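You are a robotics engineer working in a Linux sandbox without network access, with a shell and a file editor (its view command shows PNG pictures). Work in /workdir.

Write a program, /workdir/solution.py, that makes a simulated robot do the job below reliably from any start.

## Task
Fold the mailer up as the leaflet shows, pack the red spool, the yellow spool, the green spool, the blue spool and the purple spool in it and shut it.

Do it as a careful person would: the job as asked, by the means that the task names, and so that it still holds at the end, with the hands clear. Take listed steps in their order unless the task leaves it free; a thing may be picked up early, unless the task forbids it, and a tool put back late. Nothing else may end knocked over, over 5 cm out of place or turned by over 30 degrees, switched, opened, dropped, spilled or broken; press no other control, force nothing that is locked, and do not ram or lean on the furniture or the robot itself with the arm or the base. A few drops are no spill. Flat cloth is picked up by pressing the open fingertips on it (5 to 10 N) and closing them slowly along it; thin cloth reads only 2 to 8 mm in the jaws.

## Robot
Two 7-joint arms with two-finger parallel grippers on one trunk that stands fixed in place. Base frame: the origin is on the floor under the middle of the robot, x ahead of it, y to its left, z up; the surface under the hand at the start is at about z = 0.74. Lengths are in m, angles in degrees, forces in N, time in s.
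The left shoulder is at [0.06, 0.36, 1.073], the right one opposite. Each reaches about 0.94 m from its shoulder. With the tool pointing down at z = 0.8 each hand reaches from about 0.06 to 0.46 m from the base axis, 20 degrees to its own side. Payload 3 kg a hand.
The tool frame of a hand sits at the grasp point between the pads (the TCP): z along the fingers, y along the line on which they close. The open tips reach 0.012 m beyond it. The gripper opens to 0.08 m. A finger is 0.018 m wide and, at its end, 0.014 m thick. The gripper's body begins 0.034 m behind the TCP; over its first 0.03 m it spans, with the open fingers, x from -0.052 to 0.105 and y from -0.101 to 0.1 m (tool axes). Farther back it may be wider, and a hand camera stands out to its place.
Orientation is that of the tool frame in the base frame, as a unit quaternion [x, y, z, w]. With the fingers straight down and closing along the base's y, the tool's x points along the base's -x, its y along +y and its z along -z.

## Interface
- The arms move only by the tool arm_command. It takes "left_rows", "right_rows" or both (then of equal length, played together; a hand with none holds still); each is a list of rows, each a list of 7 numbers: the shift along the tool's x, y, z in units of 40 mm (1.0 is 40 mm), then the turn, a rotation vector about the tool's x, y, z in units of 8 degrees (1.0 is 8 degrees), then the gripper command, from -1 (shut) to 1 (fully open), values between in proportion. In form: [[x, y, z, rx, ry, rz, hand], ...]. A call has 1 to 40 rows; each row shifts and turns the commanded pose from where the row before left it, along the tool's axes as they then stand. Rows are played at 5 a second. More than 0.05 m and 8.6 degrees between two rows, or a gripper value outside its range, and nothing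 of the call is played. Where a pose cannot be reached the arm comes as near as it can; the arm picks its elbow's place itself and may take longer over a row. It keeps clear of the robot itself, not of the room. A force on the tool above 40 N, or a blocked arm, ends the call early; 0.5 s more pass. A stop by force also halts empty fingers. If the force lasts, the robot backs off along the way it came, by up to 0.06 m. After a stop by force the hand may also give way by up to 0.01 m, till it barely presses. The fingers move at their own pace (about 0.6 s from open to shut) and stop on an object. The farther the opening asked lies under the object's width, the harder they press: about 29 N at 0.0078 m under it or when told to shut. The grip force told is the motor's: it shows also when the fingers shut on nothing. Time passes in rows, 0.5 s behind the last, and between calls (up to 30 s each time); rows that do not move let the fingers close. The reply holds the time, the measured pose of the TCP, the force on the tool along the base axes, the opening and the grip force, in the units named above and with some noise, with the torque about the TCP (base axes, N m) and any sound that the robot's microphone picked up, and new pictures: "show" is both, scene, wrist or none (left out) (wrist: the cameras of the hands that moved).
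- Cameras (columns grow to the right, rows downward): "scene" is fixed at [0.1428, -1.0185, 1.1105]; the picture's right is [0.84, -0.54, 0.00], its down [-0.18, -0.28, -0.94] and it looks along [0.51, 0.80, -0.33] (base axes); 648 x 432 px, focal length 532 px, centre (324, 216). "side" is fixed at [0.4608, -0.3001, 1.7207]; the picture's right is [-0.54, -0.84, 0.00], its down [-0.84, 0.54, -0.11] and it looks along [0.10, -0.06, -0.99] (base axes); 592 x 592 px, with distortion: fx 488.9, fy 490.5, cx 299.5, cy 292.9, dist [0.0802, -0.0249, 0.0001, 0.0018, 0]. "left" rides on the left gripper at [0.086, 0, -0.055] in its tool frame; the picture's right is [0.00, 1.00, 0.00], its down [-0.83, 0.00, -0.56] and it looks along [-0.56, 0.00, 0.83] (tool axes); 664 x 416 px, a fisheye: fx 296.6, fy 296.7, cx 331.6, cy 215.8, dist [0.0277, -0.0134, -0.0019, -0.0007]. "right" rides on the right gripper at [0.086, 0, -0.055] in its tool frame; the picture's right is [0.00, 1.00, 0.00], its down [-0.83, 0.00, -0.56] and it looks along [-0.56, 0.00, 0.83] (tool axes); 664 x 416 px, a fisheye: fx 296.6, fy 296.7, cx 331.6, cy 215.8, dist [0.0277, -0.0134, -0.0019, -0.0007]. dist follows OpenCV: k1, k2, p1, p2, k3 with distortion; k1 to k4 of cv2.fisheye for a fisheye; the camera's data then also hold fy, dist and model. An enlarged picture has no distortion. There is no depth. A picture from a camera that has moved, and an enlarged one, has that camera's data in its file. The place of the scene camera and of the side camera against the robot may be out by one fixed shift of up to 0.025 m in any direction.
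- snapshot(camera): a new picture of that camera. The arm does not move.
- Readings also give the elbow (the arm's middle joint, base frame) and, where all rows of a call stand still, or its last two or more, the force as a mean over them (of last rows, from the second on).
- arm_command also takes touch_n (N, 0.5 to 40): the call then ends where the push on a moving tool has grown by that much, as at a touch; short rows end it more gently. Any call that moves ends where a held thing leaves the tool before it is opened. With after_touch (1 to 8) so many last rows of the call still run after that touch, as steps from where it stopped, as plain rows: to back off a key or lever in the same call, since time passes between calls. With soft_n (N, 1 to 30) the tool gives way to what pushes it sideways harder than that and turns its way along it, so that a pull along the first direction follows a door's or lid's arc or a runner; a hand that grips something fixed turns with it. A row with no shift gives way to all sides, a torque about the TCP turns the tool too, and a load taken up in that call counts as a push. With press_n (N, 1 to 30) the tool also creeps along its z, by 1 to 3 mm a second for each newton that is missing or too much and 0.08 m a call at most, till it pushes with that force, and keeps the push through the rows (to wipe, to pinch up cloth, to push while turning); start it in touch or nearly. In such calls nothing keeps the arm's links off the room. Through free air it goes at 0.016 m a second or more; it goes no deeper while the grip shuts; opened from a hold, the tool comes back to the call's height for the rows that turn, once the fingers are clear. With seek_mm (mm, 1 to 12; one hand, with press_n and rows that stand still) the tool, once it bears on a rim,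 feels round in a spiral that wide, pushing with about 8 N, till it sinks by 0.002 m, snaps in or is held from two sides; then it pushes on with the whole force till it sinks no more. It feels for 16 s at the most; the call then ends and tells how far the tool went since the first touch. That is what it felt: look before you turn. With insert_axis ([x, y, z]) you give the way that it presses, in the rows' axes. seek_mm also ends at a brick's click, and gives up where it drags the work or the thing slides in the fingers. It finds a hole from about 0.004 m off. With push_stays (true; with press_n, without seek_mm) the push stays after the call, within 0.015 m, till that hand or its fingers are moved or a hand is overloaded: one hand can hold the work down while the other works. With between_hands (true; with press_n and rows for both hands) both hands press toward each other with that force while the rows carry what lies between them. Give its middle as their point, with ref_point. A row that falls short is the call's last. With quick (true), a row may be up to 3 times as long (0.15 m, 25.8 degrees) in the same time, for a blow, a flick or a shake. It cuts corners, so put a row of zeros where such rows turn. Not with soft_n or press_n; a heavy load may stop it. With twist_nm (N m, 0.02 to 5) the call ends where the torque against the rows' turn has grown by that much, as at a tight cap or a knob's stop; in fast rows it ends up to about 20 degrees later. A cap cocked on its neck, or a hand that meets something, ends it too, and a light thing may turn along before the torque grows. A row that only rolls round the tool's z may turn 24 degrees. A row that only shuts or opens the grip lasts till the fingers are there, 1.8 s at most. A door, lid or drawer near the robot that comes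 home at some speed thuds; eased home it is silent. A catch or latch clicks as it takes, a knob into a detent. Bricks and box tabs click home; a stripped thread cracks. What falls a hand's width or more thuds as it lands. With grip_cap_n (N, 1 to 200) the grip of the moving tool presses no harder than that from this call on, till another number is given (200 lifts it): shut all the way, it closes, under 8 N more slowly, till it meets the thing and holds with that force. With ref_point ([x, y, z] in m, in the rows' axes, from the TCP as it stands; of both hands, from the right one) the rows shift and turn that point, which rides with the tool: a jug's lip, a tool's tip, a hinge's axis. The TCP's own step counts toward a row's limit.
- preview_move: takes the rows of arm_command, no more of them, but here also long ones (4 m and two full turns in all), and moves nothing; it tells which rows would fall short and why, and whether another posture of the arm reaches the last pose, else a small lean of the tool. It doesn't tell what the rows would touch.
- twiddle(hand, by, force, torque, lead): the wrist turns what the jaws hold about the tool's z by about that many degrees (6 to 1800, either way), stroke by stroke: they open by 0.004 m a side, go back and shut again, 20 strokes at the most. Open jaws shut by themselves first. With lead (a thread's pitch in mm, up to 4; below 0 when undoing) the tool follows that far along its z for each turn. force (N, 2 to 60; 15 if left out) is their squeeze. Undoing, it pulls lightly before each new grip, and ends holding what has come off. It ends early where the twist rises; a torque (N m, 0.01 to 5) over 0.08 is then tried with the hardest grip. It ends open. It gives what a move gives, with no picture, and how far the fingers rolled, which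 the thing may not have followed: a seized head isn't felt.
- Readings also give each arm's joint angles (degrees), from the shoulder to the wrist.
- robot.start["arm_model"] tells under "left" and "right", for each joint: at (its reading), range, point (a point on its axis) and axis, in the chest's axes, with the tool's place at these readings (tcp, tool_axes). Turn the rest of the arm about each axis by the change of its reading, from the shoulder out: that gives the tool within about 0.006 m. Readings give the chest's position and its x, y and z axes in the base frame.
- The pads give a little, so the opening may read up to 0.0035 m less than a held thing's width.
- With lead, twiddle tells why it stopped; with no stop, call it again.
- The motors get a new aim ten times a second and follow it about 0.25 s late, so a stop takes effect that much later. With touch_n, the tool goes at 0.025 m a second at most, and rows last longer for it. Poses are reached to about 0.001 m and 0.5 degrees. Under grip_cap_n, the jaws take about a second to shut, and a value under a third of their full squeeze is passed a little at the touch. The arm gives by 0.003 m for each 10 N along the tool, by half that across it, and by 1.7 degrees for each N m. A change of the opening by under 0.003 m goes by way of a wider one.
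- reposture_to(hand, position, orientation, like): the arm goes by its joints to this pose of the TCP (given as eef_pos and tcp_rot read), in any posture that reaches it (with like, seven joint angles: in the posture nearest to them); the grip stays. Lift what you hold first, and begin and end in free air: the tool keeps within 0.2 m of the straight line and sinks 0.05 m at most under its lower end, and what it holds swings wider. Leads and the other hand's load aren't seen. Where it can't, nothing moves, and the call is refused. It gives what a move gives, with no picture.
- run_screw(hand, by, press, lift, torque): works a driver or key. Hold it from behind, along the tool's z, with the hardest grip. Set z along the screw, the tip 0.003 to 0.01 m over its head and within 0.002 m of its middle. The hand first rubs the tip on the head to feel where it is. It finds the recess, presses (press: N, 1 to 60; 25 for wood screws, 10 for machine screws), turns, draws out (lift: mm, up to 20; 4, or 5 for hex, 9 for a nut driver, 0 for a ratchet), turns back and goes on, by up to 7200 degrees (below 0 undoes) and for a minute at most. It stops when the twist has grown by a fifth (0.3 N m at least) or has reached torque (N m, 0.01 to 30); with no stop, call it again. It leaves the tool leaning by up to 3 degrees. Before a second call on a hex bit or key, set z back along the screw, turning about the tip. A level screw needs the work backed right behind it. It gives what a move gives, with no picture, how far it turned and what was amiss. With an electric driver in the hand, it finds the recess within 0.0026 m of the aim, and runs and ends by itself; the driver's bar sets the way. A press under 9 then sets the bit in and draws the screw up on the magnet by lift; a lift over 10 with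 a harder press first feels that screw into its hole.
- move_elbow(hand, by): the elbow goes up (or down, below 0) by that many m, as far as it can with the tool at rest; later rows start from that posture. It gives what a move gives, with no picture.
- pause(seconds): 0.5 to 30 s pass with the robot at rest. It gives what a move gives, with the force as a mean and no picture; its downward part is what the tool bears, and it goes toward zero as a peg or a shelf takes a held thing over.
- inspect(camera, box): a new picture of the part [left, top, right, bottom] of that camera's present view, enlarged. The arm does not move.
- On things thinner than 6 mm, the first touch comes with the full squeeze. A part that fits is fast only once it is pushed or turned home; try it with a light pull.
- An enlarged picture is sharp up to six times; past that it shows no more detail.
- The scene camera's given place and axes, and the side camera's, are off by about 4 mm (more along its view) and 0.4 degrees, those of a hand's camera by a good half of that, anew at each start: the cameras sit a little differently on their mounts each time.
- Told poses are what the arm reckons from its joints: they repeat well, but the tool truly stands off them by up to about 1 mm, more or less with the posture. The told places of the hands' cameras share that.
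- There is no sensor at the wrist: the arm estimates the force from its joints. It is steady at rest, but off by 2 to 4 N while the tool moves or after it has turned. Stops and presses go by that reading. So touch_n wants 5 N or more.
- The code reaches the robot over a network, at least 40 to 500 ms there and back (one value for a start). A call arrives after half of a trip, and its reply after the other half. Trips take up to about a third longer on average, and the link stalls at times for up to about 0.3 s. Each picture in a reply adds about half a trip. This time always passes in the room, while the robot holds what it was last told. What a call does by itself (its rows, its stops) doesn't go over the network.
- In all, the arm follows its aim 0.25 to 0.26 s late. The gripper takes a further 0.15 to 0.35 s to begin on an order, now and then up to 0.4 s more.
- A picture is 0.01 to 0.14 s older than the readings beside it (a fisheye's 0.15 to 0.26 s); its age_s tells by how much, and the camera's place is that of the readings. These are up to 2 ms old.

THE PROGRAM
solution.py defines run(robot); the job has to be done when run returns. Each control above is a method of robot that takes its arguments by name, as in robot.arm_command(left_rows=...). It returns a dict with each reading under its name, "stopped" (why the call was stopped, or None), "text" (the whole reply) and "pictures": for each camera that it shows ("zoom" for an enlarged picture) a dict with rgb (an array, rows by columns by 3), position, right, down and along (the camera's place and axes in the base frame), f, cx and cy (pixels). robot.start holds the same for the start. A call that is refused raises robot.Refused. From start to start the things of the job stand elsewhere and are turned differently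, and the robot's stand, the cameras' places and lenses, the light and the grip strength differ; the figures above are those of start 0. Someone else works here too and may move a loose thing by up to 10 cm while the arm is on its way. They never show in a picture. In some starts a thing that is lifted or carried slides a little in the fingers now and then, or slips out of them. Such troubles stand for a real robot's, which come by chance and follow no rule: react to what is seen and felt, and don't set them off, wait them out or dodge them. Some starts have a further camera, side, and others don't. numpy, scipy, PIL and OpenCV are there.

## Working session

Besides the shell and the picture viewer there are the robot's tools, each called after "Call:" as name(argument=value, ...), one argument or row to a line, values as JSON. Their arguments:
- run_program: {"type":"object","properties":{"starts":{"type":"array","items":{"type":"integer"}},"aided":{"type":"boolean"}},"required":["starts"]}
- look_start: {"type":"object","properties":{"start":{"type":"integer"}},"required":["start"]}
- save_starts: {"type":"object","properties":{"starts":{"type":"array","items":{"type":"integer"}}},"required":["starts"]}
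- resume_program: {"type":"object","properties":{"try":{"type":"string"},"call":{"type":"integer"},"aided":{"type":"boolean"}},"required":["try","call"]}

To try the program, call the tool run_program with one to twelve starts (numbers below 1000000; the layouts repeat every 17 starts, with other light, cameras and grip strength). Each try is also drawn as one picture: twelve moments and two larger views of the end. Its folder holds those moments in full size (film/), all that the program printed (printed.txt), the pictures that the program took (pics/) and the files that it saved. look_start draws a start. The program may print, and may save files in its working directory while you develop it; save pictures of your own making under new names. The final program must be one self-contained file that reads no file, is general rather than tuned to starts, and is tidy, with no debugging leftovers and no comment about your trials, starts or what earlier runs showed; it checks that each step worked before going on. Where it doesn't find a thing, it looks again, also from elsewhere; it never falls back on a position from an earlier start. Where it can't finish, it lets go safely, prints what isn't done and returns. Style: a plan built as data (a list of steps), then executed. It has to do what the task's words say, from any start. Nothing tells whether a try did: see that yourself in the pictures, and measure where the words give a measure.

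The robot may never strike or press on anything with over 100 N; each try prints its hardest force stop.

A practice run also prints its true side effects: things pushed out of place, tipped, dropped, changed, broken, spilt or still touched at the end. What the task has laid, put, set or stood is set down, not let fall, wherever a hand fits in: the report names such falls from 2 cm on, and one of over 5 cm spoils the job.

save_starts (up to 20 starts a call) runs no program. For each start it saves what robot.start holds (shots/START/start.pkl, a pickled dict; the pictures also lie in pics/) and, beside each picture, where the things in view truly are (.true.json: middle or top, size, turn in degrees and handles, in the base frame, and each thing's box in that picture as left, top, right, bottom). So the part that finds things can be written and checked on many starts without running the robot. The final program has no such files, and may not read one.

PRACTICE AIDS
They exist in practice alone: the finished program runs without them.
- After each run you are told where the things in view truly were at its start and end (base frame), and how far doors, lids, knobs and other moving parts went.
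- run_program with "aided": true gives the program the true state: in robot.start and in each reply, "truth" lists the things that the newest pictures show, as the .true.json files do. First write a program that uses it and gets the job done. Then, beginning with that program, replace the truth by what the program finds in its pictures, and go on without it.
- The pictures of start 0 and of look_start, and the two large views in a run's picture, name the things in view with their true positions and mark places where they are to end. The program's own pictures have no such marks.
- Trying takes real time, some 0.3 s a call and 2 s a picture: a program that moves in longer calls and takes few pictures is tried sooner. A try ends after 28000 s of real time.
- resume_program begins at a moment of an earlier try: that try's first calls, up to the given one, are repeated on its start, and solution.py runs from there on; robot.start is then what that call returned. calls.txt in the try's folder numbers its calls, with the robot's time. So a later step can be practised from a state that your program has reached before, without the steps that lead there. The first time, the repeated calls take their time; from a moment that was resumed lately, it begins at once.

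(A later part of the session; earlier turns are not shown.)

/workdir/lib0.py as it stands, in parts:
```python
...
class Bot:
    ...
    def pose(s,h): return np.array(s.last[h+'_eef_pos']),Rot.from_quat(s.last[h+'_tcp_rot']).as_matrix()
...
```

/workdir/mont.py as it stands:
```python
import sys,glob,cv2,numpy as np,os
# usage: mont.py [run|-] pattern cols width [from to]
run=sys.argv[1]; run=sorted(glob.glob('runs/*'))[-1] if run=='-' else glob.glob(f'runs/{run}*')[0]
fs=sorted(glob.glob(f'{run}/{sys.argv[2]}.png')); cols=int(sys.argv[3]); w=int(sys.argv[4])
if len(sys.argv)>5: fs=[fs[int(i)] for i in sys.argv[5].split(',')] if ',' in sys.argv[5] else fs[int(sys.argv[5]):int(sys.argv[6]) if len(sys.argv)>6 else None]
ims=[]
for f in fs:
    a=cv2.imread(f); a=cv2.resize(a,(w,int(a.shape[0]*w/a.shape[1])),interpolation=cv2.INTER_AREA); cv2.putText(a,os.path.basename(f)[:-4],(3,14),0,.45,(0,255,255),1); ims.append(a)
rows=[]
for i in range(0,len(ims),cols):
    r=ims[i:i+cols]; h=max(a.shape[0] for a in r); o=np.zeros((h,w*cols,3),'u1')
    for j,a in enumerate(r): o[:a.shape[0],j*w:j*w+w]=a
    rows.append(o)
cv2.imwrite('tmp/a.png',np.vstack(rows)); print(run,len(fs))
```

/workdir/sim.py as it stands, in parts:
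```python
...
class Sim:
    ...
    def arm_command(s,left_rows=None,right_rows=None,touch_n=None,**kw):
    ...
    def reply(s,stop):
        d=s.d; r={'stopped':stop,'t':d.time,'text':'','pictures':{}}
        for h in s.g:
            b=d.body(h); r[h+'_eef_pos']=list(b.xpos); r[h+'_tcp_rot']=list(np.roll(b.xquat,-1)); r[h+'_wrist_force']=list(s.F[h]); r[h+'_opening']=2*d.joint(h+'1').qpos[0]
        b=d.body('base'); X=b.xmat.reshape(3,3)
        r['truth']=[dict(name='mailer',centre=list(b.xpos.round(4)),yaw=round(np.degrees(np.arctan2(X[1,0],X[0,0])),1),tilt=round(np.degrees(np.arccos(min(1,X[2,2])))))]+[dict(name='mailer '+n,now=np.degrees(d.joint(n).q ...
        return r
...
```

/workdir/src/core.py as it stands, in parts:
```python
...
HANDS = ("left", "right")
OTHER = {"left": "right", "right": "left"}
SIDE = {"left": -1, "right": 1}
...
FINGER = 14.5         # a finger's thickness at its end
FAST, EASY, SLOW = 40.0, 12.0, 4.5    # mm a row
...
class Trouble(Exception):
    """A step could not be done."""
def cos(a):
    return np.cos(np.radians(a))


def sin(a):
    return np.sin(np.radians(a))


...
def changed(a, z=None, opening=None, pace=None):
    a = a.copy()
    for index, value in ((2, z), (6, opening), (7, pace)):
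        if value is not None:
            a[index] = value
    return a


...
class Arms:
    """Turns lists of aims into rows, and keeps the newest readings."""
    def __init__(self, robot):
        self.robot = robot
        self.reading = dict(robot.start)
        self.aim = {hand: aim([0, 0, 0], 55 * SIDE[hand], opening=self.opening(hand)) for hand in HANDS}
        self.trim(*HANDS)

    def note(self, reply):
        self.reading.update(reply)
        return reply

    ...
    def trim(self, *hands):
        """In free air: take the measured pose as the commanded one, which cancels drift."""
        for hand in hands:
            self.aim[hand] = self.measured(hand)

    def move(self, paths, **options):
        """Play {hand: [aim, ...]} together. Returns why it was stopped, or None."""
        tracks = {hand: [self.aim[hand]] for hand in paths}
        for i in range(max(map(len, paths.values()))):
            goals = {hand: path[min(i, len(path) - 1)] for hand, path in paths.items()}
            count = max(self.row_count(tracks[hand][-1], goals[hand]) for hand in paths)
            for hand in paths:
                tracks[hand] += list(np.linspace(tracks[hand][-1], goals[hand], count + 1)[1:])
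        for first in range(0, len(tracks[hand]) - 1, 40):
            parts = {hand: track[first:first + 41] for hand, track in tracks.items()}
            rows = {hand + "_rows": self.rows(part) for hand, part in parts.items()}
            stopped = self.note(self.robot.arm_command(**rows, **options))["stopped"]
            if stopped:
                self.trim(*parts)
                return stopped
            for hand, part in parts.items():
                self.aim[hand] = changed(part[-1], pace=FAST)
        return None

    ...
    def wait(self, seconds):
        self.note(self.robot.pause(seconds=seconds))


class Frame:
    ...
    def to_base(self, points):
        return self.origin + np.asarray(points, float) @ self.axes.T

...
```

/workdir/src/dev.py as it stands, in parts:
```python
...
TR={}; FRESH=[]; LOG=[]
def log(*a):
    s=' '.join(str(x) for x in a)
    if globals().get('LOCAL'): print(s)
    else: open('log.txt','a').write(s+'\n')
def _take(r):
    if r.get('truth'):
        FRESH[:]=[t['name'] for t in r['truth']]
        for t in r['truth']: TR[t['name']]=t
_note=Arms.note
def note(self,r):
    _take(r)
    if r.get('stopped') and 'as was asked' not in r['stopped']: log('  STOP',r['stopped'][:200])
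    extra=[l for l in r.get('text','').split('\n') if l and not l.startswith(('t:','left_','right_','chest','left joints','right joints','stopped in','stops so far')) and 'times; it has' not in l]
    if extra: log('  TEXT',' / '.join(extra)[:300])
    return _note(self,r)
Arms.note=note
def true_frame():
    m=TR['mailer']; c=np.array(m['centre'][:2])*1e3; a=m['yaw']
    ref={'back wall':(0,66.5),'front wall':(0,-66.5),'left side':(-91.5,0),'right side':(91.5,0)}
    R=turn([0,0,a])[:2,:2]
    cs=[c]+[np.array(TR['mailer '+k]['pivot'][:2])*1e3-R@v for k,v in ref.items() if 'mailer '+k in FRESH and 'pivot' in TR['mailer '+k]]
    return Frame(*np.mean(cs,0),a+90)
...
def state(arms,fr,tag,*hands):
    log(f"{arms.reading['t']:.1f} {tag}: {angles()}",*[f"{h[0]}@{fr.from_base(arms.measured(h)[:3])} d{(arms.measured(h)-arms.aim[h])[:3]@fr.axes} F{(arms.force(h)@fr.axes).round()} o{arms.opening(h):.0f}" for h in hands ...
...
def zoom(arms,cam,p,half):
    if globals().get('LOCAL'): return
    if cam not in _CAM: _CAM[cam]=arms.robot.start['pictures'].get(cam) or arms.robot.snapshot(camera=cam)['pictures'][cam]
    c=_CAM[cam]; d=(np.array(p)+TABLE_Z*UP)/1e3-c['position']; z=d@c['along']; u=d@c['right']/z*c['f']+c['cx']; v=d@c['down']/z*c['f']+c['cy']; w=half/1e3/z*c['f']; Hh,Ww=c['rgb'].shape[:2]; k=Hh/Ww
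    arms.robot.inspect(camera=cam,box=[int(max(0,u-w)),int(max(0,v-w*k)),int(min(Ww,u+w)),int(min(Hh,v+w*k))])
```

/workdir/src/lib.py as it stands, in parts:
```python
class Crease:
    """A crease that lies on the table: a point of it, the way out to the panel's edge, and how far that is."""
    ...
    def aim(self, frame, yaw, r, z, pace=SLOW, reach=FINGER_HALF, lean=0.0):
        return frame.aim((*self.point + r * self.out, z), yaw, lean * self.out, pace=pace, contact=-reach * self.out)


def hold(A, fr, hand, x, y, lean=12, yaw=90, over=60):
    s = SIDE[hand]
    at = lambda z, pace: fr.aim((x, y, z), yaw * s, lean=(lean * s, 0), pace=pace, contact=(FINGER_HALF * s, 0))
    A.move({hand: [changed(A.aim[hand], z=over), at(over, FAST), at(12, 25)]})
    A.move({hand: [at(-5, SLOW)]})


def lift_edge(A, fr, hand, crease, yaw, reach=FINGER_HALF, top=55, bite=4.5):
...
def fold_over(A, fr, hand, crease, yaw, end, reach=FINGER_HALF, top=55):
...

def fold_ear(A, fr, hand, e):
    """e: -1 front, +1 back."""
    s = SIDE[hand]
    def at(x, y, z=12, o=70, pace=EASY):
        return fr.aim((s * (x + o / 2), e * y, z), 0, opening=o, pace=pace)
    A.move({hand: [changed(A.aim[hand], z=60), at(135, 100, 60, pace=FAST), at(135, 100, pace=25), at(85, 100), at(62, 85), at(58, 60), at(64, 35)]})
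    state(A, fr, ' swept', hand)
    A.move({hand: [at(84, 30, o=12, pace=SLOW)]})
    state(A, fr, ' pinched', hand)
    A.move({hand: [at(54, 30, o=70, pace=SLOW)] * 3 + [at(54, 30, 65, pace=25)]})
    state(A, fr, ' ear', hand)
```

Call:
resume_program(
  try="014_start9",
  call=13,
  aided=true,
)

```text
start 9: the program ran to its end; ended at 131 s after 32 calls; force stops 2, the hardest at 46 N; side effects: none; picture: runs/015_start9/film.png
truly, at the start (base frame, m): mailer middle [0.538, -0.371, 0.741], turned -69.0 degrees; red spool middle [0.544, -0.568, 0.751], turned -3.0 degrees; mailer inside top [0.539, -0.371, 0.743], turned -69.0 degrees; yellow spool middle [0.657, -0.544, 0.751], turned -110.0 degrees; green spool middle [0.42, -0.554, 0.751], turned 93.0 degrees; blue spool middle [0.515, -0.116, 0.751], turned 23.0 degrees; purple spool middle [0.619, -0.074, 0.751], turned -94.0 degrees; mailer right front ear middle [0.492, -0.51, 0.741], turned to -0.0 degrees (shut 90.0, open 0.0); mailer inner wall middle [0.406, -0.421, 0.741], turned to 0.0 degrees (shut 90.0, open 0.0); mailer wall top middle [0.43, -0.412, 0.741], turned to -0.0 degrees (shut 90.0, open 0.0); mailer left back ear middle [0.581, -0.233, 0.741], turned to 0.0 degrees (shut 90.0, open 0.0); mailer left side middle [0.497, -0.264, 0.741], turned to 0.0 degrees (shut 90.0, open 0.0); mailer front wall middle [0.454, -0.403, 0.741], turned to -0.0 degrees (shut 90.0, open 0.0); mailer right side middle [0.578, -0.478, 0.741], turned to 0.0 degrees (shut 90.0, open 0.0); mailer left lid wing middle [0.666, -0.212, 0.741], turned to 0.0 degrees (shut 90.0, open 0.0); mailer left front ear middle [0.412, -0.297, 0.741], turned to -0.0 degrees (shut 90.0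, open 0.0)
truly, at the end (base frame, m): mailer middle [0.456, -0.269, 0.741], turned -90.0 degrees; red spool middle [0.544, -0.568, 0.751], turned -3.0 degrees; mailer inside top [0.458, -0.269, 0.743], turned -90.0 degrees; yellow spool middle [0.657, -0.544, 0.751], turned -110.0 degrees; green spool middle [0.42, -0.554, 0.751], turned 93.0 degrees; blue spool middle [0.45, 0.081, 0.751], turned 23.0 degrees; purple spool middle [0.559, 0.08, 0.751], turned -94.0 degrees; mailer left side middle [0.457, -0.174, 0.764], turned to 81.4 degrees (shut 90.0, open 0.0); mailer left back ear middle [0.545, -0.177, 0.764], turned to 5.6 degrees (shut 90.0, open 0.0); mailer right side middle [0.456, -0.383, 0.742], turned to 0.5 degrees (shut 90.0, open 0.0); mailer right front ear middle [0.364, -0.382, 0.742], turned to 1.0 degrees (shut 90.0, open 0.0); mailer left front ear middle [0.365, -0.173, 0.764], turned to -1.2 degrees (shut 90.0, open 0.0); mailer front wall middle [0.367, -0.268, 0.742], turned to 0.5 degrees (shut 90.0, open 0.0); mailer right back ear middle [0.545, -0.383, 0.742], turned to 0.3 degrees (shut 90.0, open 0.0); mailer back wall middle [0.546, -0.269, 0.741], turned to -0.0 degrees (shut 90.0, open 0.0); mailer wall top middle [0.341, -0.268, 0.742], turned to 0.5 degrees (shut 90.0, open 0.0)
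truly, parts that move: mailer right front ear turns from 90 (shut) to 0 (open) degrees: -0 at the start, -0 to 1.2 on the way, 1 at the end; mailer inner wall turns from 90 (shut) to 0 (open) degrees: 0 at the start, 0 to 0 on the way, -0 at the end; mailer wall top turns from 90 (shut) to 0 (open) degrees: -0 at the start, -0 to 0.5 on the way, 0.5 at the end; mailer left back ear turns from 90 (shut) to 0 (open) degrees: 0 at the start, -5.7 to 13.3 on the way, 5.6 at the end; mailer left side turns from 90 (shut) to 0 (open) degrees: 0 at the start, 0 to 137.2 on the way, 81.4 at the end; mailer front wall turns from 90 (shut) to 0 (open) degrees: -0 at the start, -0 to 0.9 on the way, 0.5 at the end; mailer right side turns from 90 (shut) to 0 (open) degrees: 0 at the start, -0.1 to 0.5 on the way, 0.5 at the end; mailer left lid wing turns from 90 (shut) to 0 (open) degrees: 0 at the start, 0 to 0.6 on the way, 0.6 at the end
```

```bash
cd /workdir && ./lg; python3 mont.py - 'film/*' 4 450
```

```text
 STOP stopped in row 4 (right hand): the force on the tool passed its limit at 40 N (the readings are from after the stop); the commanded pose is now the measured one
40.6 lift: |472,-201,1 y-90 t0 r@[149.6 0.2 0.2] d[0 0 0] F[2 2 -6] o12
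45.9 over: |472,-201,1 y-90 t0 l@[-40.9 0.3 5.4] d[1.3 1.3 8.5] F[1 -1 5] o0 r@[73.8 -0.1 24 ] d[0.1 -0.1 -0.1] F[1 3 -7] o0
49.6 held: |472,-201,1 y-90 t0 r@[73.9 -0.2 24 ] d[0.2 -0.2 -0.1] F[1 3 -7] o0
52.0 rest: |473,-201,1 y-90 t0 r@[125.7 -0.9 60 ] d[0.2 -0.9 0 ] F[3 4 -8] o0
63.5 lift: ls=49 |473,-203,1 y-90 t0 l@[-127.5 1.5 36.1] d[-3.8 1.5 3.2] F[-13 -3 11] o0
68.6 over: lbe=-3 lfe=-3 ls=136 |473,-203,1 y-90 t0 l@[-74.7 0.5 26.9] d[-0.9 0.5 2.8] F[-5 -3 8] o0 r@[41.5 0.4 4.3] d[1.1 0.8 7.5] F[6 -3 16] o0
79.3 held: lbe=-6 lfe=-6 ls=137 |474,-203,1 y-90 t0 l@[-74.3 0.7 26.5] d[-0.5 0.7 2.4] F[-4 -2 6] o0
81.7 rest: lbe=-1 lfe=-1 ls=81 |474,-203,1 y-90 t0 l@[-125.7 0 60.9] d[-0.2 0 0.9] F[1 -0 2] o0
 STOP stopped in row 26 (right hand): the force on the tool passed its limit at 46 N (the readings are from after the stop); the commanded pose is now the measured one
91.3 swept: fw=1 lbe=13 ls=98 rfe=1 |461,-234,1 y-89 t0 l@[-109.5 86 12.9] d[0 0 0] F[0 -0 3] o70
95.4 pinched: fw=1 lbe=6 ls=82 rfe=1 |459,-242,1 y-89 t0 l@[-92 31.2 11.7] d[-2 1.2 -0.3] F[-0 -2 1] o12
97.4 ear: lbe=6 lfe=-1 ls=81 rfe=1 |456,-267,2 y-90 t0 l@[-91.6 30.7 64.7] d[-2.6 0.7 -0.3] F[0 -0 1] o70
102.4 swept: lbe=6 lfe=-1 ls=81 rfe=1 |456,-267,2 y-90 t0 l@[-101.1 -34.6 11.5] d[-2.1 0.4 -0.5] F[-0 -1 1] o70
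103.8 pinched: lbe=6 lfe=-1 ls=81 rfe=1 |456,-267,2 y-90 t0 l@[-92.5 -29.6 11.6] d[-2.5 0.4 -0.4] F[-1 -1 1] o12
105.8 ear: lbe=6 lfe=-1 ls=81 rfe=1 |456,-269,1 y-90 t0 l@[-90.9 -29.6 64 ] d[-1.9 0.4 -1 ] F[-1 0 1] o70
119.5 swept: lbe=6 lfe=-1 ls=81 rfe=1 |456,-269,1 y-90 t0 r@[108.7 32.1 24.3] d[9.7 -2.9 12.3] F[1 0 0] o70
120.9 pinched: lbe=6 lfe=-1 ls=81 rfe=1 |456,-269,1 y-90 t0 r@[99.9 27.3 23.5] d[9.9 -2.7 11.5] F[2 0 -2] o12
122.9 ear: lbe=6 lfe=-1 ls=81 rfe=1 |456,-269,1 y-90 t0 r@[98.4 26.8 76.6] d[9.4 -3.2 11.6] F[-0 -0 -1] o70
127.9 swept: lbe=6 lfe=-1 ls=81 rfe=1 |456,-269,1 y-90 t0 r@[108.1 -38 23.8] d[9.1 -3 11.8] F[-0 0 0] o70
129.3 pinched: lbe=6 lfe=-1 ls=81 rfe=1 |456,-269,1 y-90 t0 r@[99.7 -32.1 23.9] d[9.7 -2.1 11.9] F[1 0 -1] o12
131.3 ear: lbe=6 lfe=-1 ls=81 rfe=1 |456,-269,1 y-90 t0 r@[97.6 -32.9 76.6] d[8.6 -2.9 11.6] F[1 -0 1] o70
runs/015_start9 12
```

View /workdir/tmp/a.png

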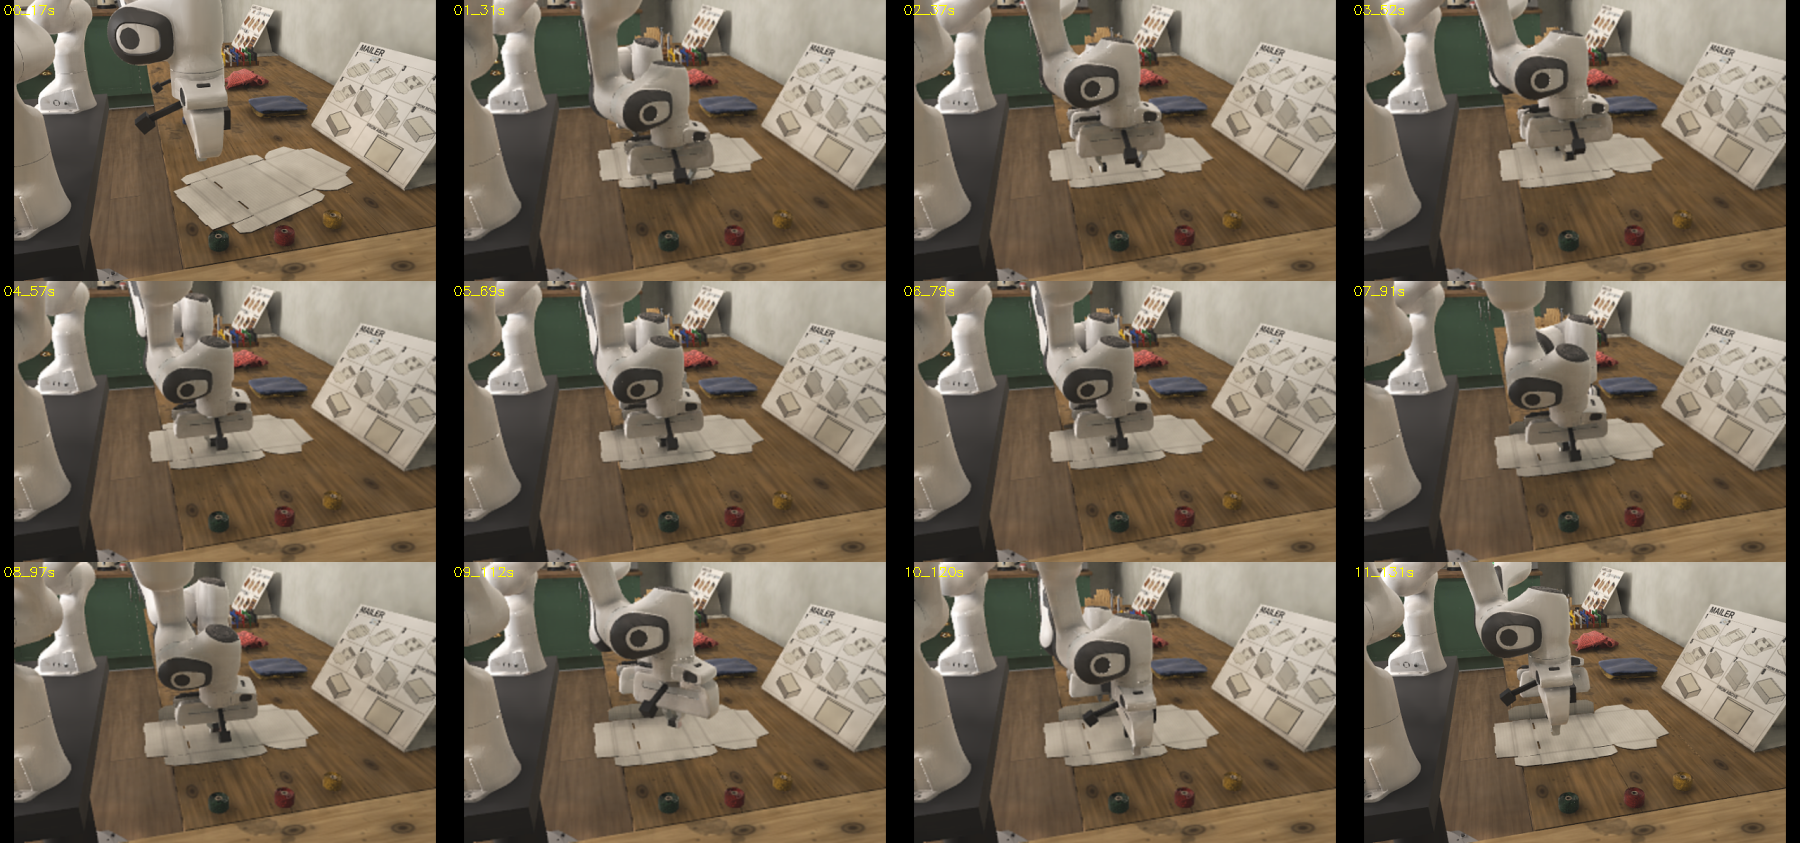

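```bash
cd /workdir && tr '\n' ';' < runs/015_start9/calls.txt | sed 's/ s arm_command//g'
```

```text
1 1.5;2 3.7;3 5.8;4 9.0;5 11.6;6 13.6;7 16.8;8 19.6;9 23.9;10 25.7;11 28.5;12 31.4;13 33.0;14 35.5;15 37.0;16 39.1;17 40.6;18 45.9;19 49.6 s pause;20 52.0;21 53.9;22 55.9;23 57.4;24 59.0;25 63.5;26 68.6;27 79.3 s pause;28 81.7;29 83.7;30 85.3;31 91.3;32 95.4;33 97.4;34 102.4;35 103.8;36 105.8;37 108.4;38 112.5;39 114.1;40 119.5;41 120.9;42 122.9;43 127.9;44 129.3;45 131.3;
```

```bash
cd /workdir
python3 - <<'E'
s=open('/workdir/src/core.py').read()
s=s.replace("""                tracks[hand] += list(np.linspace(tracks[hand][-1], goals[hand], count + 1)[1:])
""","""                between = np.linspace(tracks[hand][-1], goals[hand], count + 1)[1:]
                tracks[hand] += [changed(a, opening=goals[hand][6]) for a in between]
""").replace("self.trim(*parts)","self.trim(*HANDS)")
open('/workdir/src/core.py','w').write(s)
s=open('/workdir/src/lib.py').read()
s=s[:s.index('def fold_ear')]+'''def fold_ear(A, fr, hand, e, end=165, wait=0):
    """e: -1 front, +1 back."""
    s = SIDE[hand]
    def at(u, v, z=8, pace=EASY):
        return fr.aim((s * (91.5 - u), e * (63.2 + v), z), 90 * s, pace=pace)
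    def round_(a, R=30):
        return at(R * sin(a) - 1.4 * cos(a) + 9 * np.clip((a - 90) / 20, -1, 1), R * cos(a) + 1.4 * sin(a) + np.interp(a, [0, 45, 140, 170], [15, 24, 24, 18]))
    A.move({hand: [changed(A.aim[hand], z=60), at(-35, 45, 60, FAST), at(-35, 45, pace=30)] + [round_(a) for a in (0, 20, 45)]})
    state(A, fr, ' 45', hand)
    A.move({hand: [round_(a) for a in (70, 110, 130, 150, end)]})
    state(A, fr, ' swept', hand)
    if wait: A.wait(wait)
    A.move({hand: [round_(a) for a in (140, 110, 70)] + [changed(round_(70), z=60, pace=FAST)]})
    state(A, fr, ' ear', hand)
'''
open('/workdir/src/lib.py','w').write(s)
s=open('/workdir/src/dev.py').read()
s=s.replace("    return _note(self,r)","    _note(self,r)\n    if r.get('stopped') and 'as was asked' not in r['stopped'] and not globals().get('GO_ON'): raise Trouble('stop')\n    return r")
open('/workdir/src/dev.py','w').write(s)
E
cat > e9.py <<'E'
def front(A):
    fr=true_frame(); h='right'
    A.move({h:[changed(A.aim[h],z=60),fr.aim((100,-150,60),90),fr.aim((15,-185,60),90)]})
    hold(A,fr,'left',-60,35,0); fr=true_frame(); state(A,fr,'hold','left')
    c=Crease((15,-66.5),(0,-1),95.5); L=95.5
    at=lambda r,z,pace=SLOW:c.aim(fr,90,r,z,pace,FINGER)
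    A.move({h:[at(L+6,6,30)]}); A.trim(h)
    R=lambda a:L-4.5-.08*a
    A.move({h:[at(L+4,-.3),at(R(0),-.3),at(R(0),-.3)]+[at(R(a)*cos(a),R(a)*sin(a)-.3,6) for a in np.arange(3,61,3)]}); state(A,fr,'lift',h)
    if TR['mailer front wall']['now']<20: return
    A.move({h:[at((L+6)*cos(a),L*sin(a)-5,EASY) for a in (50,35,20)]}); state(A,fr,'rel',h)
    hold(A,fr,'left',-75,100); fr=true_frame(); state(A,fr,'hold','left')
    lead=lambda y,z,o=50,pace=8:fr.aim((0,y-FINGER-o/2,z),90,opening=o,pace=pace)
    A.move({h:[lead(-190,25,0,FAST),lead(-165,25)]})
    for P in ([(-150,28),(-135,48),(-118,64),(-97,75)],[(-80,79),(-66,79)],[(-45,75)],[(-28,64),(-20,49)],[(-22,35)],[(-25,17)]):
        A.move({h:[lead(*p) for p in P]}); state(A,fr,str(P[-1]),h)
    zoom(A,'scene',fr.to_base((0,-50,30)),120)
    for o in (30,18,9):
        A.move({h:[fr.aim((0,-63,17),90,opening=o)]}); state(A,fr,f'o{o}',h); log(A.reading['right_finger_force'])
    A.move({h:[fr.aim((0,-63,17),90,opening=30)]}); state(A,fr,f'open',h)
def run(robot):
    A=Arms(robot); _take(robot.start); fr=true_frame()
    for h in ('right','left'):
        s=SIDE[h]; c=Crease((91.5*s,0),(s,0),45)
        if h=='left': A.move({'left':[changed(A.aim['left'],z=60),fr.aim((-150,0,60),-90)]})
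        hold(A,fr,OTHER[h],-s*50,0); fr=true_frame()
        lift_edge(A,fr,h,c,90*s); state(A,fr,'lift',h)
        if TR[f'mailer {h} side']['now']<20: return
        fold_over(A,fr,h,c,90*s,142); state(A,fr,'over',*HANDS)
        A.wait(8 if h=='left' else 3); state(A,fr,'held',h)
        A.move({h:[c.aim(fr,90*s,35*cos(a),35*sin(a),EASY) for a in (120,100,80,50)]+[c.aim(fr,90*s,25,60,FAST)]}); state(A,fr,'rest',h)
    for h in ('left','right'):
        s=SIDE[h]
        if h=='right':
            A.move({'right':[changed(A.aim['right'],z=65),fr.aim((130,100,65),90)]}); hold(A,fr,OTHER[h],-s*55,0)
        fr=true_frame()
        for e in (1,-1): fold_ear(A,fr,h,e,165,2*(e<0))
    front(A)
E
./mk e9.py
```

```text
(no output)
```

Call:
resume_program(
  try="014_start9",
  call=13,
  aided=true,
)

```text
start 9: the program crashed; ended at 86 s after 17 calls; force stops 1, the hardest at 41 N; side effects: sample box left back ear is still touched; picture: runs/016_start9/film.png
truly, at the start (base frame, m): mailer middle [0.538, -0.371, 0.741], turned -69.0 degrees; red spool middle [0.544, -0.568, 0.751], turned -3.0 degrees; mailer inside top [0.539, -0.371, 0.743], turned -69.0 degrees; yellow spool middle [0.657, -0.544, 0.751], turned -110.0 degrees; green spool middle [0.42, -0.554, 0.751], turned 93.0 degrees; blue spool middle [0.515, -0.116, 0.751], turned 23.0 degrees; purple spool middle [0.619, -0.074, 0.751], turned -94.0 degrees; mailer right front ear middle [0.492, -0.51, 0.741], turned to -0.0 degrees (shut 90.0, open 0.0); mailer inner wall middle [0.406, -0.421, 0.741], turned to 0.0 degrees (shut 90.0, open 0.0); mailer wall top middle [0.43, -0.412, 0.741], turned to -0.0 degrees (shut 90.0, open 0.0); mailer left back ear middle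 [0.581, -0.233, 0.741], turned to 0.0 degrees (shut 90.0, open 0.0); mailer left side middle [0.497, -0.264, 0.741], turned to 0.0 degrees (shut 90.0, open 0.0); mailer front wall middle [0.454, -0.403, 0.741], turned to -0.0 degrees (shut 90.0, open 0.0); mailer right side middle [0.578, -0.478, 0.741], turned to 0.0 degrees (shut 90.0, open 0.0); mailer left lid wing middle [0.666, -0.212, 0.741], turned to 0.0 degrees (shut 90.0, open 0.0); mailer left front ear middle [0.412, -0.297, 0.741], turned to -0.0 degrees (shut 90.0, open 0.0)
truly, at the end (base frame, m): mailer middle [0.456, -0.235, 0.742], turned -87.0 degrees; red spool middle [0.544, -0.568, 0.751], turned -3.0 degrees; mailer inside top [0.458, -0.235, 0.743], turned -87.0 degrees; yellow spool middle [0.657, -0.544, 0.751], turned -110.0 degrees; green spool middle [0.42, -0.554, 0.751], turned 93.0 degrees; blue spool middle [0.45, 0.081, 0.751], turned 23.0 degrees; purple spool middle [0.559, 0.08, 0.751], turned -94.0 degrees; mailer left back ear middle [0.54, -0.142, 0.765], turned to 11.2 degrees (shut 90.0, open 0.0); mailer left lid wing middle [0.627, -0.123, 0.742], turned to 0.2 degrees (shut 90.0, open 0.0); mailer back wall middle [0.545, -0.23, 0.742], turned to -0.4 degrees (shut 90.0, open 0.0); mailer right side middle [0.461, -0.331, 0.764], turned to 78.6 degrees (shut 90.0, open 0.0); mailer front wall middle [0.367, -0.239, 0.742], turned to 0.9 degrees (shut 90.0, open 0.0); mailer right back ear middle [0.549, -0.327, 0.764], turned to -0.5 degrees (shut 90.0, open 0.0); mailer left side middle [0.451, -0.141, 0.764], turned to 83.9 degrees (shut 90.0, open 0.0); mailer lid middle [0.629, -0.226, 0.741], turned to 0.3 degrees (shut 90.0, open 0.0); mailer wall top middle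 [0.341, -0.241, 0.742], turned to 0.6 degrees (shut 90.0, open 0.0)
truly, parts that move: mailer right front ear turns from 90 (shut) to 0 (open) degrees: -0 at the start, -8.6 to 0.1 on the way, -0.5 at the end; mailer inner wall turns from 90 (shut) to 0 (open) degrees: 0 at the start, 0 to 0 on the way, 0 at the end; mailer wall top turns from 90 (shut) to 0 (open) degrees: -0 at the start, -0 to 0.6 on the way, 0.6 at the end; mailer left back ear turns from 90 (shut) to 0 (open) degrees: 0 at the start, -5.8 to 16 on the way, 11.2 at the end; mailer left side turns from 90 (shut) to 0 (open) degrees: 0 at the start, 0 to 137.2 on the way, 83.9 at the end; mailer front wall turns from 90 (shut) to 0 (open) degrees: -0 at the start, -0 to 0.9 on the way, 0.9 at the end; mailer right side turns from 90 (shut) to 0 (open) degrees: 0 at the start, 0 to 138.6 on the way, 78.6 at the end; mailer left lid wing turns from 90 (shut) to 0 (open) degrees: 0 at the start, 0 to 0.2 on the way, 0.2 at the end
Traceback (most recent call last):
  File "solution.py", line 284, in run
    for e in (1,-1): fold_ear(A,fr,h,e,165,2*(e<0))
                     ~~~~~~~~^^^^^^^^^^^^^^^^^^^^^^
  File "solution.py", line 203, in fold_ear
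    A.move({hand: [round_(a) for a in (70, 110, 130, 150, end)]})
    ~~~~~~^^^^^^^^^^^^^^^^^^^^^^^^^^^^^^^^^^^^^^^^^^^^^^^^^^^^^^^
  File "solution.py", line 108, in move
    stopped = self.note(self.robot.arm_command(**rows, **options))["stopped"]
              ~~~~~~~~~^^^^^^^^^^^^^^^^^^^^^^^^^^^^^^^^^^^^^^^^^^^
  File "solution.py", line 227, in note
    if r.get('stopped') and 'as was asked' not in r['stopped'] and not globals().get('GO_ON'): raise Trouble('stop')
                                                                                               ^^^^^^^^^^^^^^^^^^^^^
<run_path>.Trouble: stop
```

```bash
cd /workdir && ./lg
```

```text
42.6 lift: rs=53 |472,-199,1 y-90 t0 r@[127.8 0.4 36.7] d[4.1 0.4 3.8] F[14 0 4] o0
47.7 over: rbe=-5 rfe=-5 rs=138 |472,-200,1 y-90 t0 l@[-42.1 1.1 4.8] d[-0.3 1.7 8 ] F[-6 -4 22] o0 r@[75.6 0.1 26.2] d[1.8 0.1 2.1] F[8 1 0] o0
51.4 held: rbe=-9 rfe=-9 rs=139 |472,-200,1 y-90 t0 r@[75.1 0.2 25.8] d[1.4 0.2 1.7] F[8 1 -2] o0
53.8 rest: rs=79 |472,-200,1 y-90 t0 r@[126.1 -0.4 60.2] d[0.6 -0.4 0.2] F[1 2 -7] o0
64.9 lift: ls=47 rs=79 |473,-201,1 y-90 t0 l@[-127.5 0.9 35.3] d[-3.7 0.9 2.4] F[-12 -2 11] o0
69.9 over: lbe=-3 lfe=-3 ls=136 rs=79 |473,-201,1 y-90 t0 l@[-74.3 0.1 26.3] d[-0.6 0.1 2.2] F[-5 -2 7] o0 r@[43.6 1.4 4.5] d[1.2 1.6 7.7] F[6 -2 13] o0
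78.7 held: lbe=-6 lfe=-6 ls=137 rs=79 |473,-201,1 y-90 t0 l@[-73.9 0.2 25.9] d[-0.1 0.2 1.8] F[-5 -1 6] o0
81.1 rest: lbe=-1 lfe=-1 ls=81 rs=79 |473,-201,1 y-90 t0 l@[-125.1 -0.3 60.5] d[0.4 -0.3 0.5] F[-0 -2 3] o0
84.0 45: bw=-1 lbe=16 ls=101 l=1 rs=79 |475,-203,2 y-91 t0 l@[-85.1 112.9 8.8] d[-4.8 3.5 0.8] F[-11 2 4] o0
 STOP stopped in row 7 (left hand): the force on the tool passed its limit at 41 N (the readings are from after the stop); the commanded pose is now the measured one
```

```bash
cd /workdir && cat > calls <<'E'
#!/bin/sh
d=$(ls -d /workdir/runs/${1:-}* | tail -1); echo $d; tail -n ${2:-40} $d/calls.txt | tr '\n' ';' | sed 's/ s arm_command//g'; echo
E
chmod +x calls; ./calls 016 8
python3 - <<'E'
s=open('/workdir/src/lib.py').read()
s=s[:s.index('def fold_ear')]+'''def fold_ear(A, fr, hand, e, end=165, wait=0):
    """e: -1 front, +1 back."""
    s = SIDE[hand]
    def round_(a, z=8, pace=EASY, R=33):
        u, v = R * sin(a) - 1.4 * cos(a), R * cos(a) + 1.4 * sin(a)
        lean = s * np.interp(a, [70, 130], [15, 0]), e * 17
        return fr.aim((s * (91.5 - u), e * (63.2 + v), z + 6), 90 * s, lean, pace=pace, contact=(s * 9 * np.clip((a - 90) / 20, -1, 1), -e * FINGER))
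    A.move({hand: [changed(A.aim[hand], z=65), round_(-35, 60, FAST, 45), round_(-35, 8, 30, 45)] + [round_(a) for a in (0, 20, 45)]})
    state(A, fr, ' 45', hand)
    A.move({hand: [round_(a) for a in (70, 110, 130, 150, end)]})
    state(A, fr, ' swept', hand)
    if wait: A.wait(wait)
    A.move({hand: [round_(a) for a in (140, 110, 70)] + [round_(60, 60, FAST)]})
    state(A, fr, ' ear', hand)
'''
open('/workdir/src/lib.py','w').write(s)
s=open('/workdir/e9.py').read()
a=s.index("    for h in ('right','left'):"); b=s.index("    for h in ('left','right'):")
open('/workdir/e10.py','w').write((s[:a]+s[b:]).replace('def run(','def main('))
open('/workdir/src/dev.py','a').write('''def run(robot):
    import traceback
    try: main(robot)
    except Exception: log(traceback.format_exc()[-400:])
''')
E
./mk e10.py
```

```text
/workdir/runs/016_start9
23 59.3;24 60.9;25 64.9;26 69.9;27 78.7 s pause;28 81.1;29 84.0;30 86.0;
```

Call:
resume_program(
  try="016_start9",
  call=28,
  aided=true,
)

```text
start 9: the program ran to its end; ended at 103 s after 9 calls; force stops 1, the hardest at 58 N; side effects: sample box front is still touched; sample box left front ear is still touched; picture: runs/017_start9/film.png
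truly, at the start (base frame, m): mailer middle [0.538, -0.371, 0.741], turned -69.0 degrees; red spool middle [0.544, -0.568, 0.751], turned -3.0 degrees; mailer inside top [0.539, -0.371, 0.743], turned -69.0 degrees; yellow spool middle [0.657, -0.544, 0.751], turned -110.0 degrees; green spool middle [0.42, -0.554, 0.751], turned 93.0 degrees; blue spool middle [0.515, -0.116, 0.751], turned 23.0 degrees; purple spool middle [0.619, -0.074, 0.751], turned -94.0 degrees; mailer right front ear middle [0.492, -0.51, 0.741], turned to -0.0 degrees (shut 90.0, open 0.0); mailer inner wall middle [0.406, -0.421, 0.741], turned to 0.0 degrees (shut 90.0, open 0.0); mailer wall top middle [0.43, -0.412, 0.741], turned to -0.0 degrees (shut 90.0, open 0.0); mailer left back ear middle [0.581, -0.233, 0.741], turned to 0.0 degrees (shut 90.0, open 0.0); mailer left side middle [0.497, -0.264, 0.741], turned to 0.0 degrees (shut 90.0, open 0.0); mailer front wall middle [0.454, -0.403, 0.741], turned to -0.0 degrees (shut 90.0, open 0.0); mailer right side middle [0.578, -0.478, 0.741], turned to 0.0 degrees (shut 90.0, open 0.0); mailer left lid wing middle [0.666, -0.212, 0.741], turned to 0.0 degrees (shut 90.0, open 0.0); mailer left front ear middle [0.412, -0.297, 0.741], turned to -0.0 degrees (shut 90.0, open 0.0)
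truly, at the end (base frame, m): mailer middle [0.578, -0.221, 0.742], turned -104.0 degrees; red spool middle [0.544, -0.568, 0.751], turned -3.0 degrees; mailer inside top [0.579, -0.221, 0.743], turned -104.0 degrees; yellow spool middle [0.657, -0.544, 0.751], turned -110.0 degrees; green spool middle [0.42, -0.554, 0.751], turned 93.0 degrees; blue spool middle [0.45, 0.081, 0.751], turned 23.0 degrees; purple spool middle [0.559, 0.08, 0.751], turned -94.0 degrees; mailer front wall middle [0.491, -0.2, 0.741], turned to -0.0 degrees (shut 90.0, open 0.0); mailer left front ear middle [0.536, -0.141, 0.769], turned to 98.0 degrees (shut 90.0, open 0.0); mailer wall top middle [0.466, -0.194, 0.742], turned to 0.4 degrees (shut 90.0, open 0.0); mailer right side middle [0.555, -0.314, 0.764], turned to 78.5 degrees (shut 90.0, open 0.0); mailer inner wall middle [0.441, -0.188, 0.742], turned to -0.0 degrees (shut 90.0, open 0.0); mailer right back ear middle [0.641, -0.336, 0.763], turned to -0.5 degrees (shut 90.0, open 0.0); mailer left side middle [0.6, -0.128, 0.764], turned to 79.9 degrees (shut 90.0, open 0.0); mailer right front ear middle [0.466, -0.293, 0.764], turned to -0.5 degrees (shut 90.0, open 0.0); mailer back wall middle [0.664, -0.242, 0.742], turned to -0.0 degrees (shut 90.0, open 0.0)
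truly, parts that move: mailer right front ear turns from 90 (shut) to 0 (open) degrees: -0 at the start, -8.6 to 0.1 on the way, -0.5 at the end; mailer inner wall turns from 90 (shut) to 0 (open) degrees: 0 at the start, 0 to 0 on the way, -0 at the end; mailer wall top turns from 90 (shut) to 0 (open) degrees: -0 at the start, -0 to 0.4 on the way, 0.4 at the end; mailer left back ear turns from 90 (shut) to 0 (open) degrees: 0 at the start, -5.8 to 160.7 on the way, 82.8 at the end; mailer left side turns from 90 (shut) to 0 (open) degrees: 0 at the start, 0 to 137.2 on the way, 79.9 at the end; mailer front wall turns from 90 (shut) to 0 (open) degrees: -0 at the start, -0 to 0.2 on the way, -0 at the end; mailer right side turns from 90 (shut) to 0 (open) degrees: 0 at the start, 0 to 138.6 on the way, 78.5 at the end; mailer left lid wing turns from 90 (shut) to 0 (open) degrees: 0 at the start, 0 to 0 on the way, 0 at the end
```

```bash
cd /workdir && ./lg
```

```text
84.3 45: lbe=39 ls=83 rs=79 |473,-201,1 y-90 t0 l@[-79.8 103.6 8.6] d[-2.5 2.5 1.1] F[-4 -0 5] o0
86.7 swept: lbe=161 ls=76 rs=79 |473,-201,1 y-90 t0 l@[-72.4 45.8 10 ] d[0.2 0.2 0.3] F[2 -1 3] o0
89.3 ear: lbe=83 ls=76 rs=79 |473,-201,1 y-90 t0 l@[-72.1 95.1 59.3] d[-0.3 0.7 -0.2] F[1 -1 3] o0
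93.2 45: lfe=45 ls=80 rs=79 |474,-201,1 y-90 t0 l@[-77.3 -101 8.7] d[-0 0.1 1.2] F[-3 -2 8] o0
 TEXT left hand out of reach, approached as far as the arm can: row 6 (row 6: the arm would meet the other arm; short by 0.008 m and 3.0 degrees)
95.2 swept: lfe=113 ls=85 rs=79 |474,-201,1 y-90 t0 l@[-52.5 -63.6 10.3] d[20.1 -18 0.5] F[0 -2 4] o0
 TEXT left hand out of reach, approached as far as the arm can: row 1 (row 1: the arm would meet the other arm; short by 0.007 m and 0.0 degrees)
99.0 ear: lfe=114 ls=85 rs=79 |474,-201,1 y-90 t0 l@[-52.7 -63.5 10.2] d[19.1 31 -49.4] F[0 -2 4] o0
 STOP stopped in row 6 (left hand): the force on the tool passed its limit at 58 N (the readings are from after the stop); the commanded pose is now the measured one
nd(**rows, **options))["stopped"]
 ~~~~~~~~~^^^^^^^^^^^^^^^^^^^^^^^^^^^^^^^^^^^^^^^^^^^
 File "solution.py", line 227, in note
 if r.get('stopped') and 'as was asked' not in r['stopped'] and not globals().get('GO_ON'): raise Trouble('stop')
 ^^^^^^^^^^^^^^^^^^^^^
<run_path>.Trouble: stop
```

```bash
cd /workdir
python3 - <<'E'
s=open('/workdir/src/core.py').read()
s=s.replace("""            stopped = self.note(self.robot.arm_command(**rows, **options))["stopped"]
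            if stopped:
                self.trim(*HANDS)
                return stopped
""","""            reply = self.note(self.robot.arm_command(**rows, **options))
            if reply["stopped"]:
                self.trim(*HANDS)
                return reply["stopped"]
            if "out of reach" in reply["text"]:
                self.trim(*parts)
                return "out of reach"
""")
open('/workdir/src/core.py','w').write(s)
s=open('/workdir/src/dev.py').read()
s=s.replace("    return r\n","    if 'out of reach' in r.get('text','') and not globals().get('GO_ON'): raise Trouble('reach')\n    return r\n")
s=s.replace("except Exception: log(traceback.format_exc()[-400:])","except Trouble as e: log('TROUBLE',e,[(f.name,f.lineno) for f in traceback.extract_tb(e.__traceback__)])\n    except Exception: log(traceback.format_exc()[-600:])")
open('/workdir/src/dev.py','w').write(s)
s=open('/workdir/e10.py').read()
s=s.replace("; hold(A,fr,OTHER[h],-s*55,0)\n","\n        hold(A,fr,OTHER[h],-s*70,0,over=60 if h=='right' else 15)\n")
open('/workdir/e10.py','w').write(s)
E
./mk e10.py
```

```text
(no output)
```

Call:
resume_program(
  try="016_start9",
  call=28,
  aided=true,
)

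```text
start 9: the program ran to its end; ended at 84 s after 2 calls; force stops 1, the hardest at 46 N; side effects: sample box is still touched; picture: runs/018_start9/film.png
truly, at the start (base frame, m): mailer middle [0.538, -0.371, 0.741], turned -69.0 degrees; red spool middle [0.544, -0.568, 0.751], turned -3.0 degrees; mailer inside top [0.539, -0.371, 0.743], turned -69.0 degrees; yellow spool middle [0.657, -0.544, 0.751], turned -110.0 degrees; green spool middle [0.42, -0.554, 0.751], turned 93.0 degrees; blue spool middle [0.515, -0.116, 0.751], turned 23.0 degrees; purple spool middle [0.619, -0.074, 0.751], turned -94.0 degrees; mailer right front ear middle [0.492, -0.51, 0.741], turned to -0.0 degrees (shut 90.0, open 0.0); mailer inner wall middle [0.406, -0.421, 0.741], turned to 0.0 degrees (shut 90.0, open 0.0); mailer wall top middle [0.43, -0.412, 0.741], turned to -0.0 degrees (shut 90.0, open 0.0); mailer left back ear middle [0.581, -0.233, 0.741], turned to 0.0 degrees (shut 90.0, open 0.0); mailer left side middle [0.497, -0.264, 0.741], turned to 0.0 degrees (shut 90.0, open 0.0); mailer front wall middle [0.454, -0.403, 0.741], turned to -0.0 degrees (shut 90.0, open 0.0); mailer right side middle [0.578, -0.478, 0.741], turned to 0.0 degrees (shut 90.0, open 0.0); mailer left lid wing middle [0.666, -0.212, 0.741], turned to 0.0 degrees (shut 90.0, open 0.0); mailer left front ear middle [0.412, -0.297, 0.741], turned to -0.0 degrees (shut 90.0, open 0.0)
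truly, at the end (base frame, m): mailer middle [0.474, -0.201, 0.741], turned -90.0 degrees; red spool middle [0.544, -0.568, 0.751], turned -3.0 degrees; mailer inside top [0.476, -0.201, 0.743], turned -90.0 degrees; yellow spool middle [0.657, -0.544, 0.751], turned -110.0 degrees; green spool middle [0.42, -0.554, 0.751], turned 93.0 degrees; blue spool middle [0.45, 0.081, 0.751], turned 23.0 degrees; purple spool middle [0.559, 0.08, 0.751], turned -94.0 degrees; mailer right side middle [0.474, -0.297, 0.764], turned to 78.8 degrees (shut 90.0, open 0.0); mailer left side middle [0.474, -0.106, 0.764], turned to 80.9 degrees (shut 90.0, open 0.0); mailer right back ear middle [0.563, -0.297, 0.763], turned to -0.5 degrees (shut 90.0, open 0.0); mailer right front ear middle [0.382, -0.298, 0.764], turned to -0.5 degrees (shut 90.0, open 0.0); mailer left back ear middle [0.562, -0.106, 0.764], turned to -0.7 degrees (shut 90.0, open 0.0); mailer left front ear middle [0.382, -0.106, 0.764], turned to -0.7 degrees (shut 90.0, open 0.0); mailer front wall middle [0.385, -0.201, 0.742], turned to 0.1 degrees (shut 90.0, open 0.0); mailer back wall middle [0.563, -0.201, 0.742], turned to 0.1 degrees (shut 90.0, open 0.0); mailer wall top middle [0.359, -0.202, 0.742], turned to -0.0 degrees (shut 90.0, open 0.0)
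truly, parts that move: mailer right front ear turns from 90 (shut) to 0 (open) degrees: -0 at the start, -0.5 to -0 on the way, -0.5 at the end; mailer inner wall turns from 90 (shut) to 0 (open) degrees: 0 at the start, 0 to 0 on the way, 0 at the end; mailer wall top turns from 90 (shut) to 0 (open) degrees: -0 at the start, -0 to -0 on the way, -0 at the end; mailer left back ear turns from 90 (shut) to 0 (open) degrees: 0 at the start, -0.7 to 0 on the way, -0.7 at the end; mailer left side turns from 90 (shut) to 0 (open) degrees: 0 at the start, 0 to 81 on the way, 80.9 at the end; mailer front wall turns from 90 (shut) to 0 (open) degrees: -0 at the start, -0 to 0.1 on the way, 0.1 at the end; mailer right side turns from 90 (shut) to 0 (open) degrees: 0 at the start, 0 to 78.9 on the way, 78.8 at the end; mailer left lid wing turns from 90 (shut) to 0 (open) degrees: 0 at the start, 0 to 0 on the way, 0 at the end
```

```bash
cd /workdir && ./lg
```

```text
 STOP stopped in row 4 (right hand): the force on the tool passed its limit at 46 N (the readings are from after the stop); the commanded pose is now the measured one
TROUBLE stop [('run', 254), ('main', 283), ('hold', 175), ('move', 108), ('note', 230)]
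```

```bash
cd /workdir && python3 - <<'E'
s=open('/workdir/src/lib.py').read()
s=s.replace("at(12, 25)]})\n","at(12, 25)]})\n    A.trim(hand)\n")
open('/workdir/src/lib.py','w').write(s)
s=open('/workdir/e10.py').read()
s=s.replace("_take(robot.start); fr=true_frame()\n","_take(robot.start); fr=true_frame()\n    A.move({'right':[changed(A.aim['right'],z=25)]}); A.trim('right')\n")
open('/workdir/e10.py','w').write(s)
E
./mk e10.py
```

```text
(no output)
```

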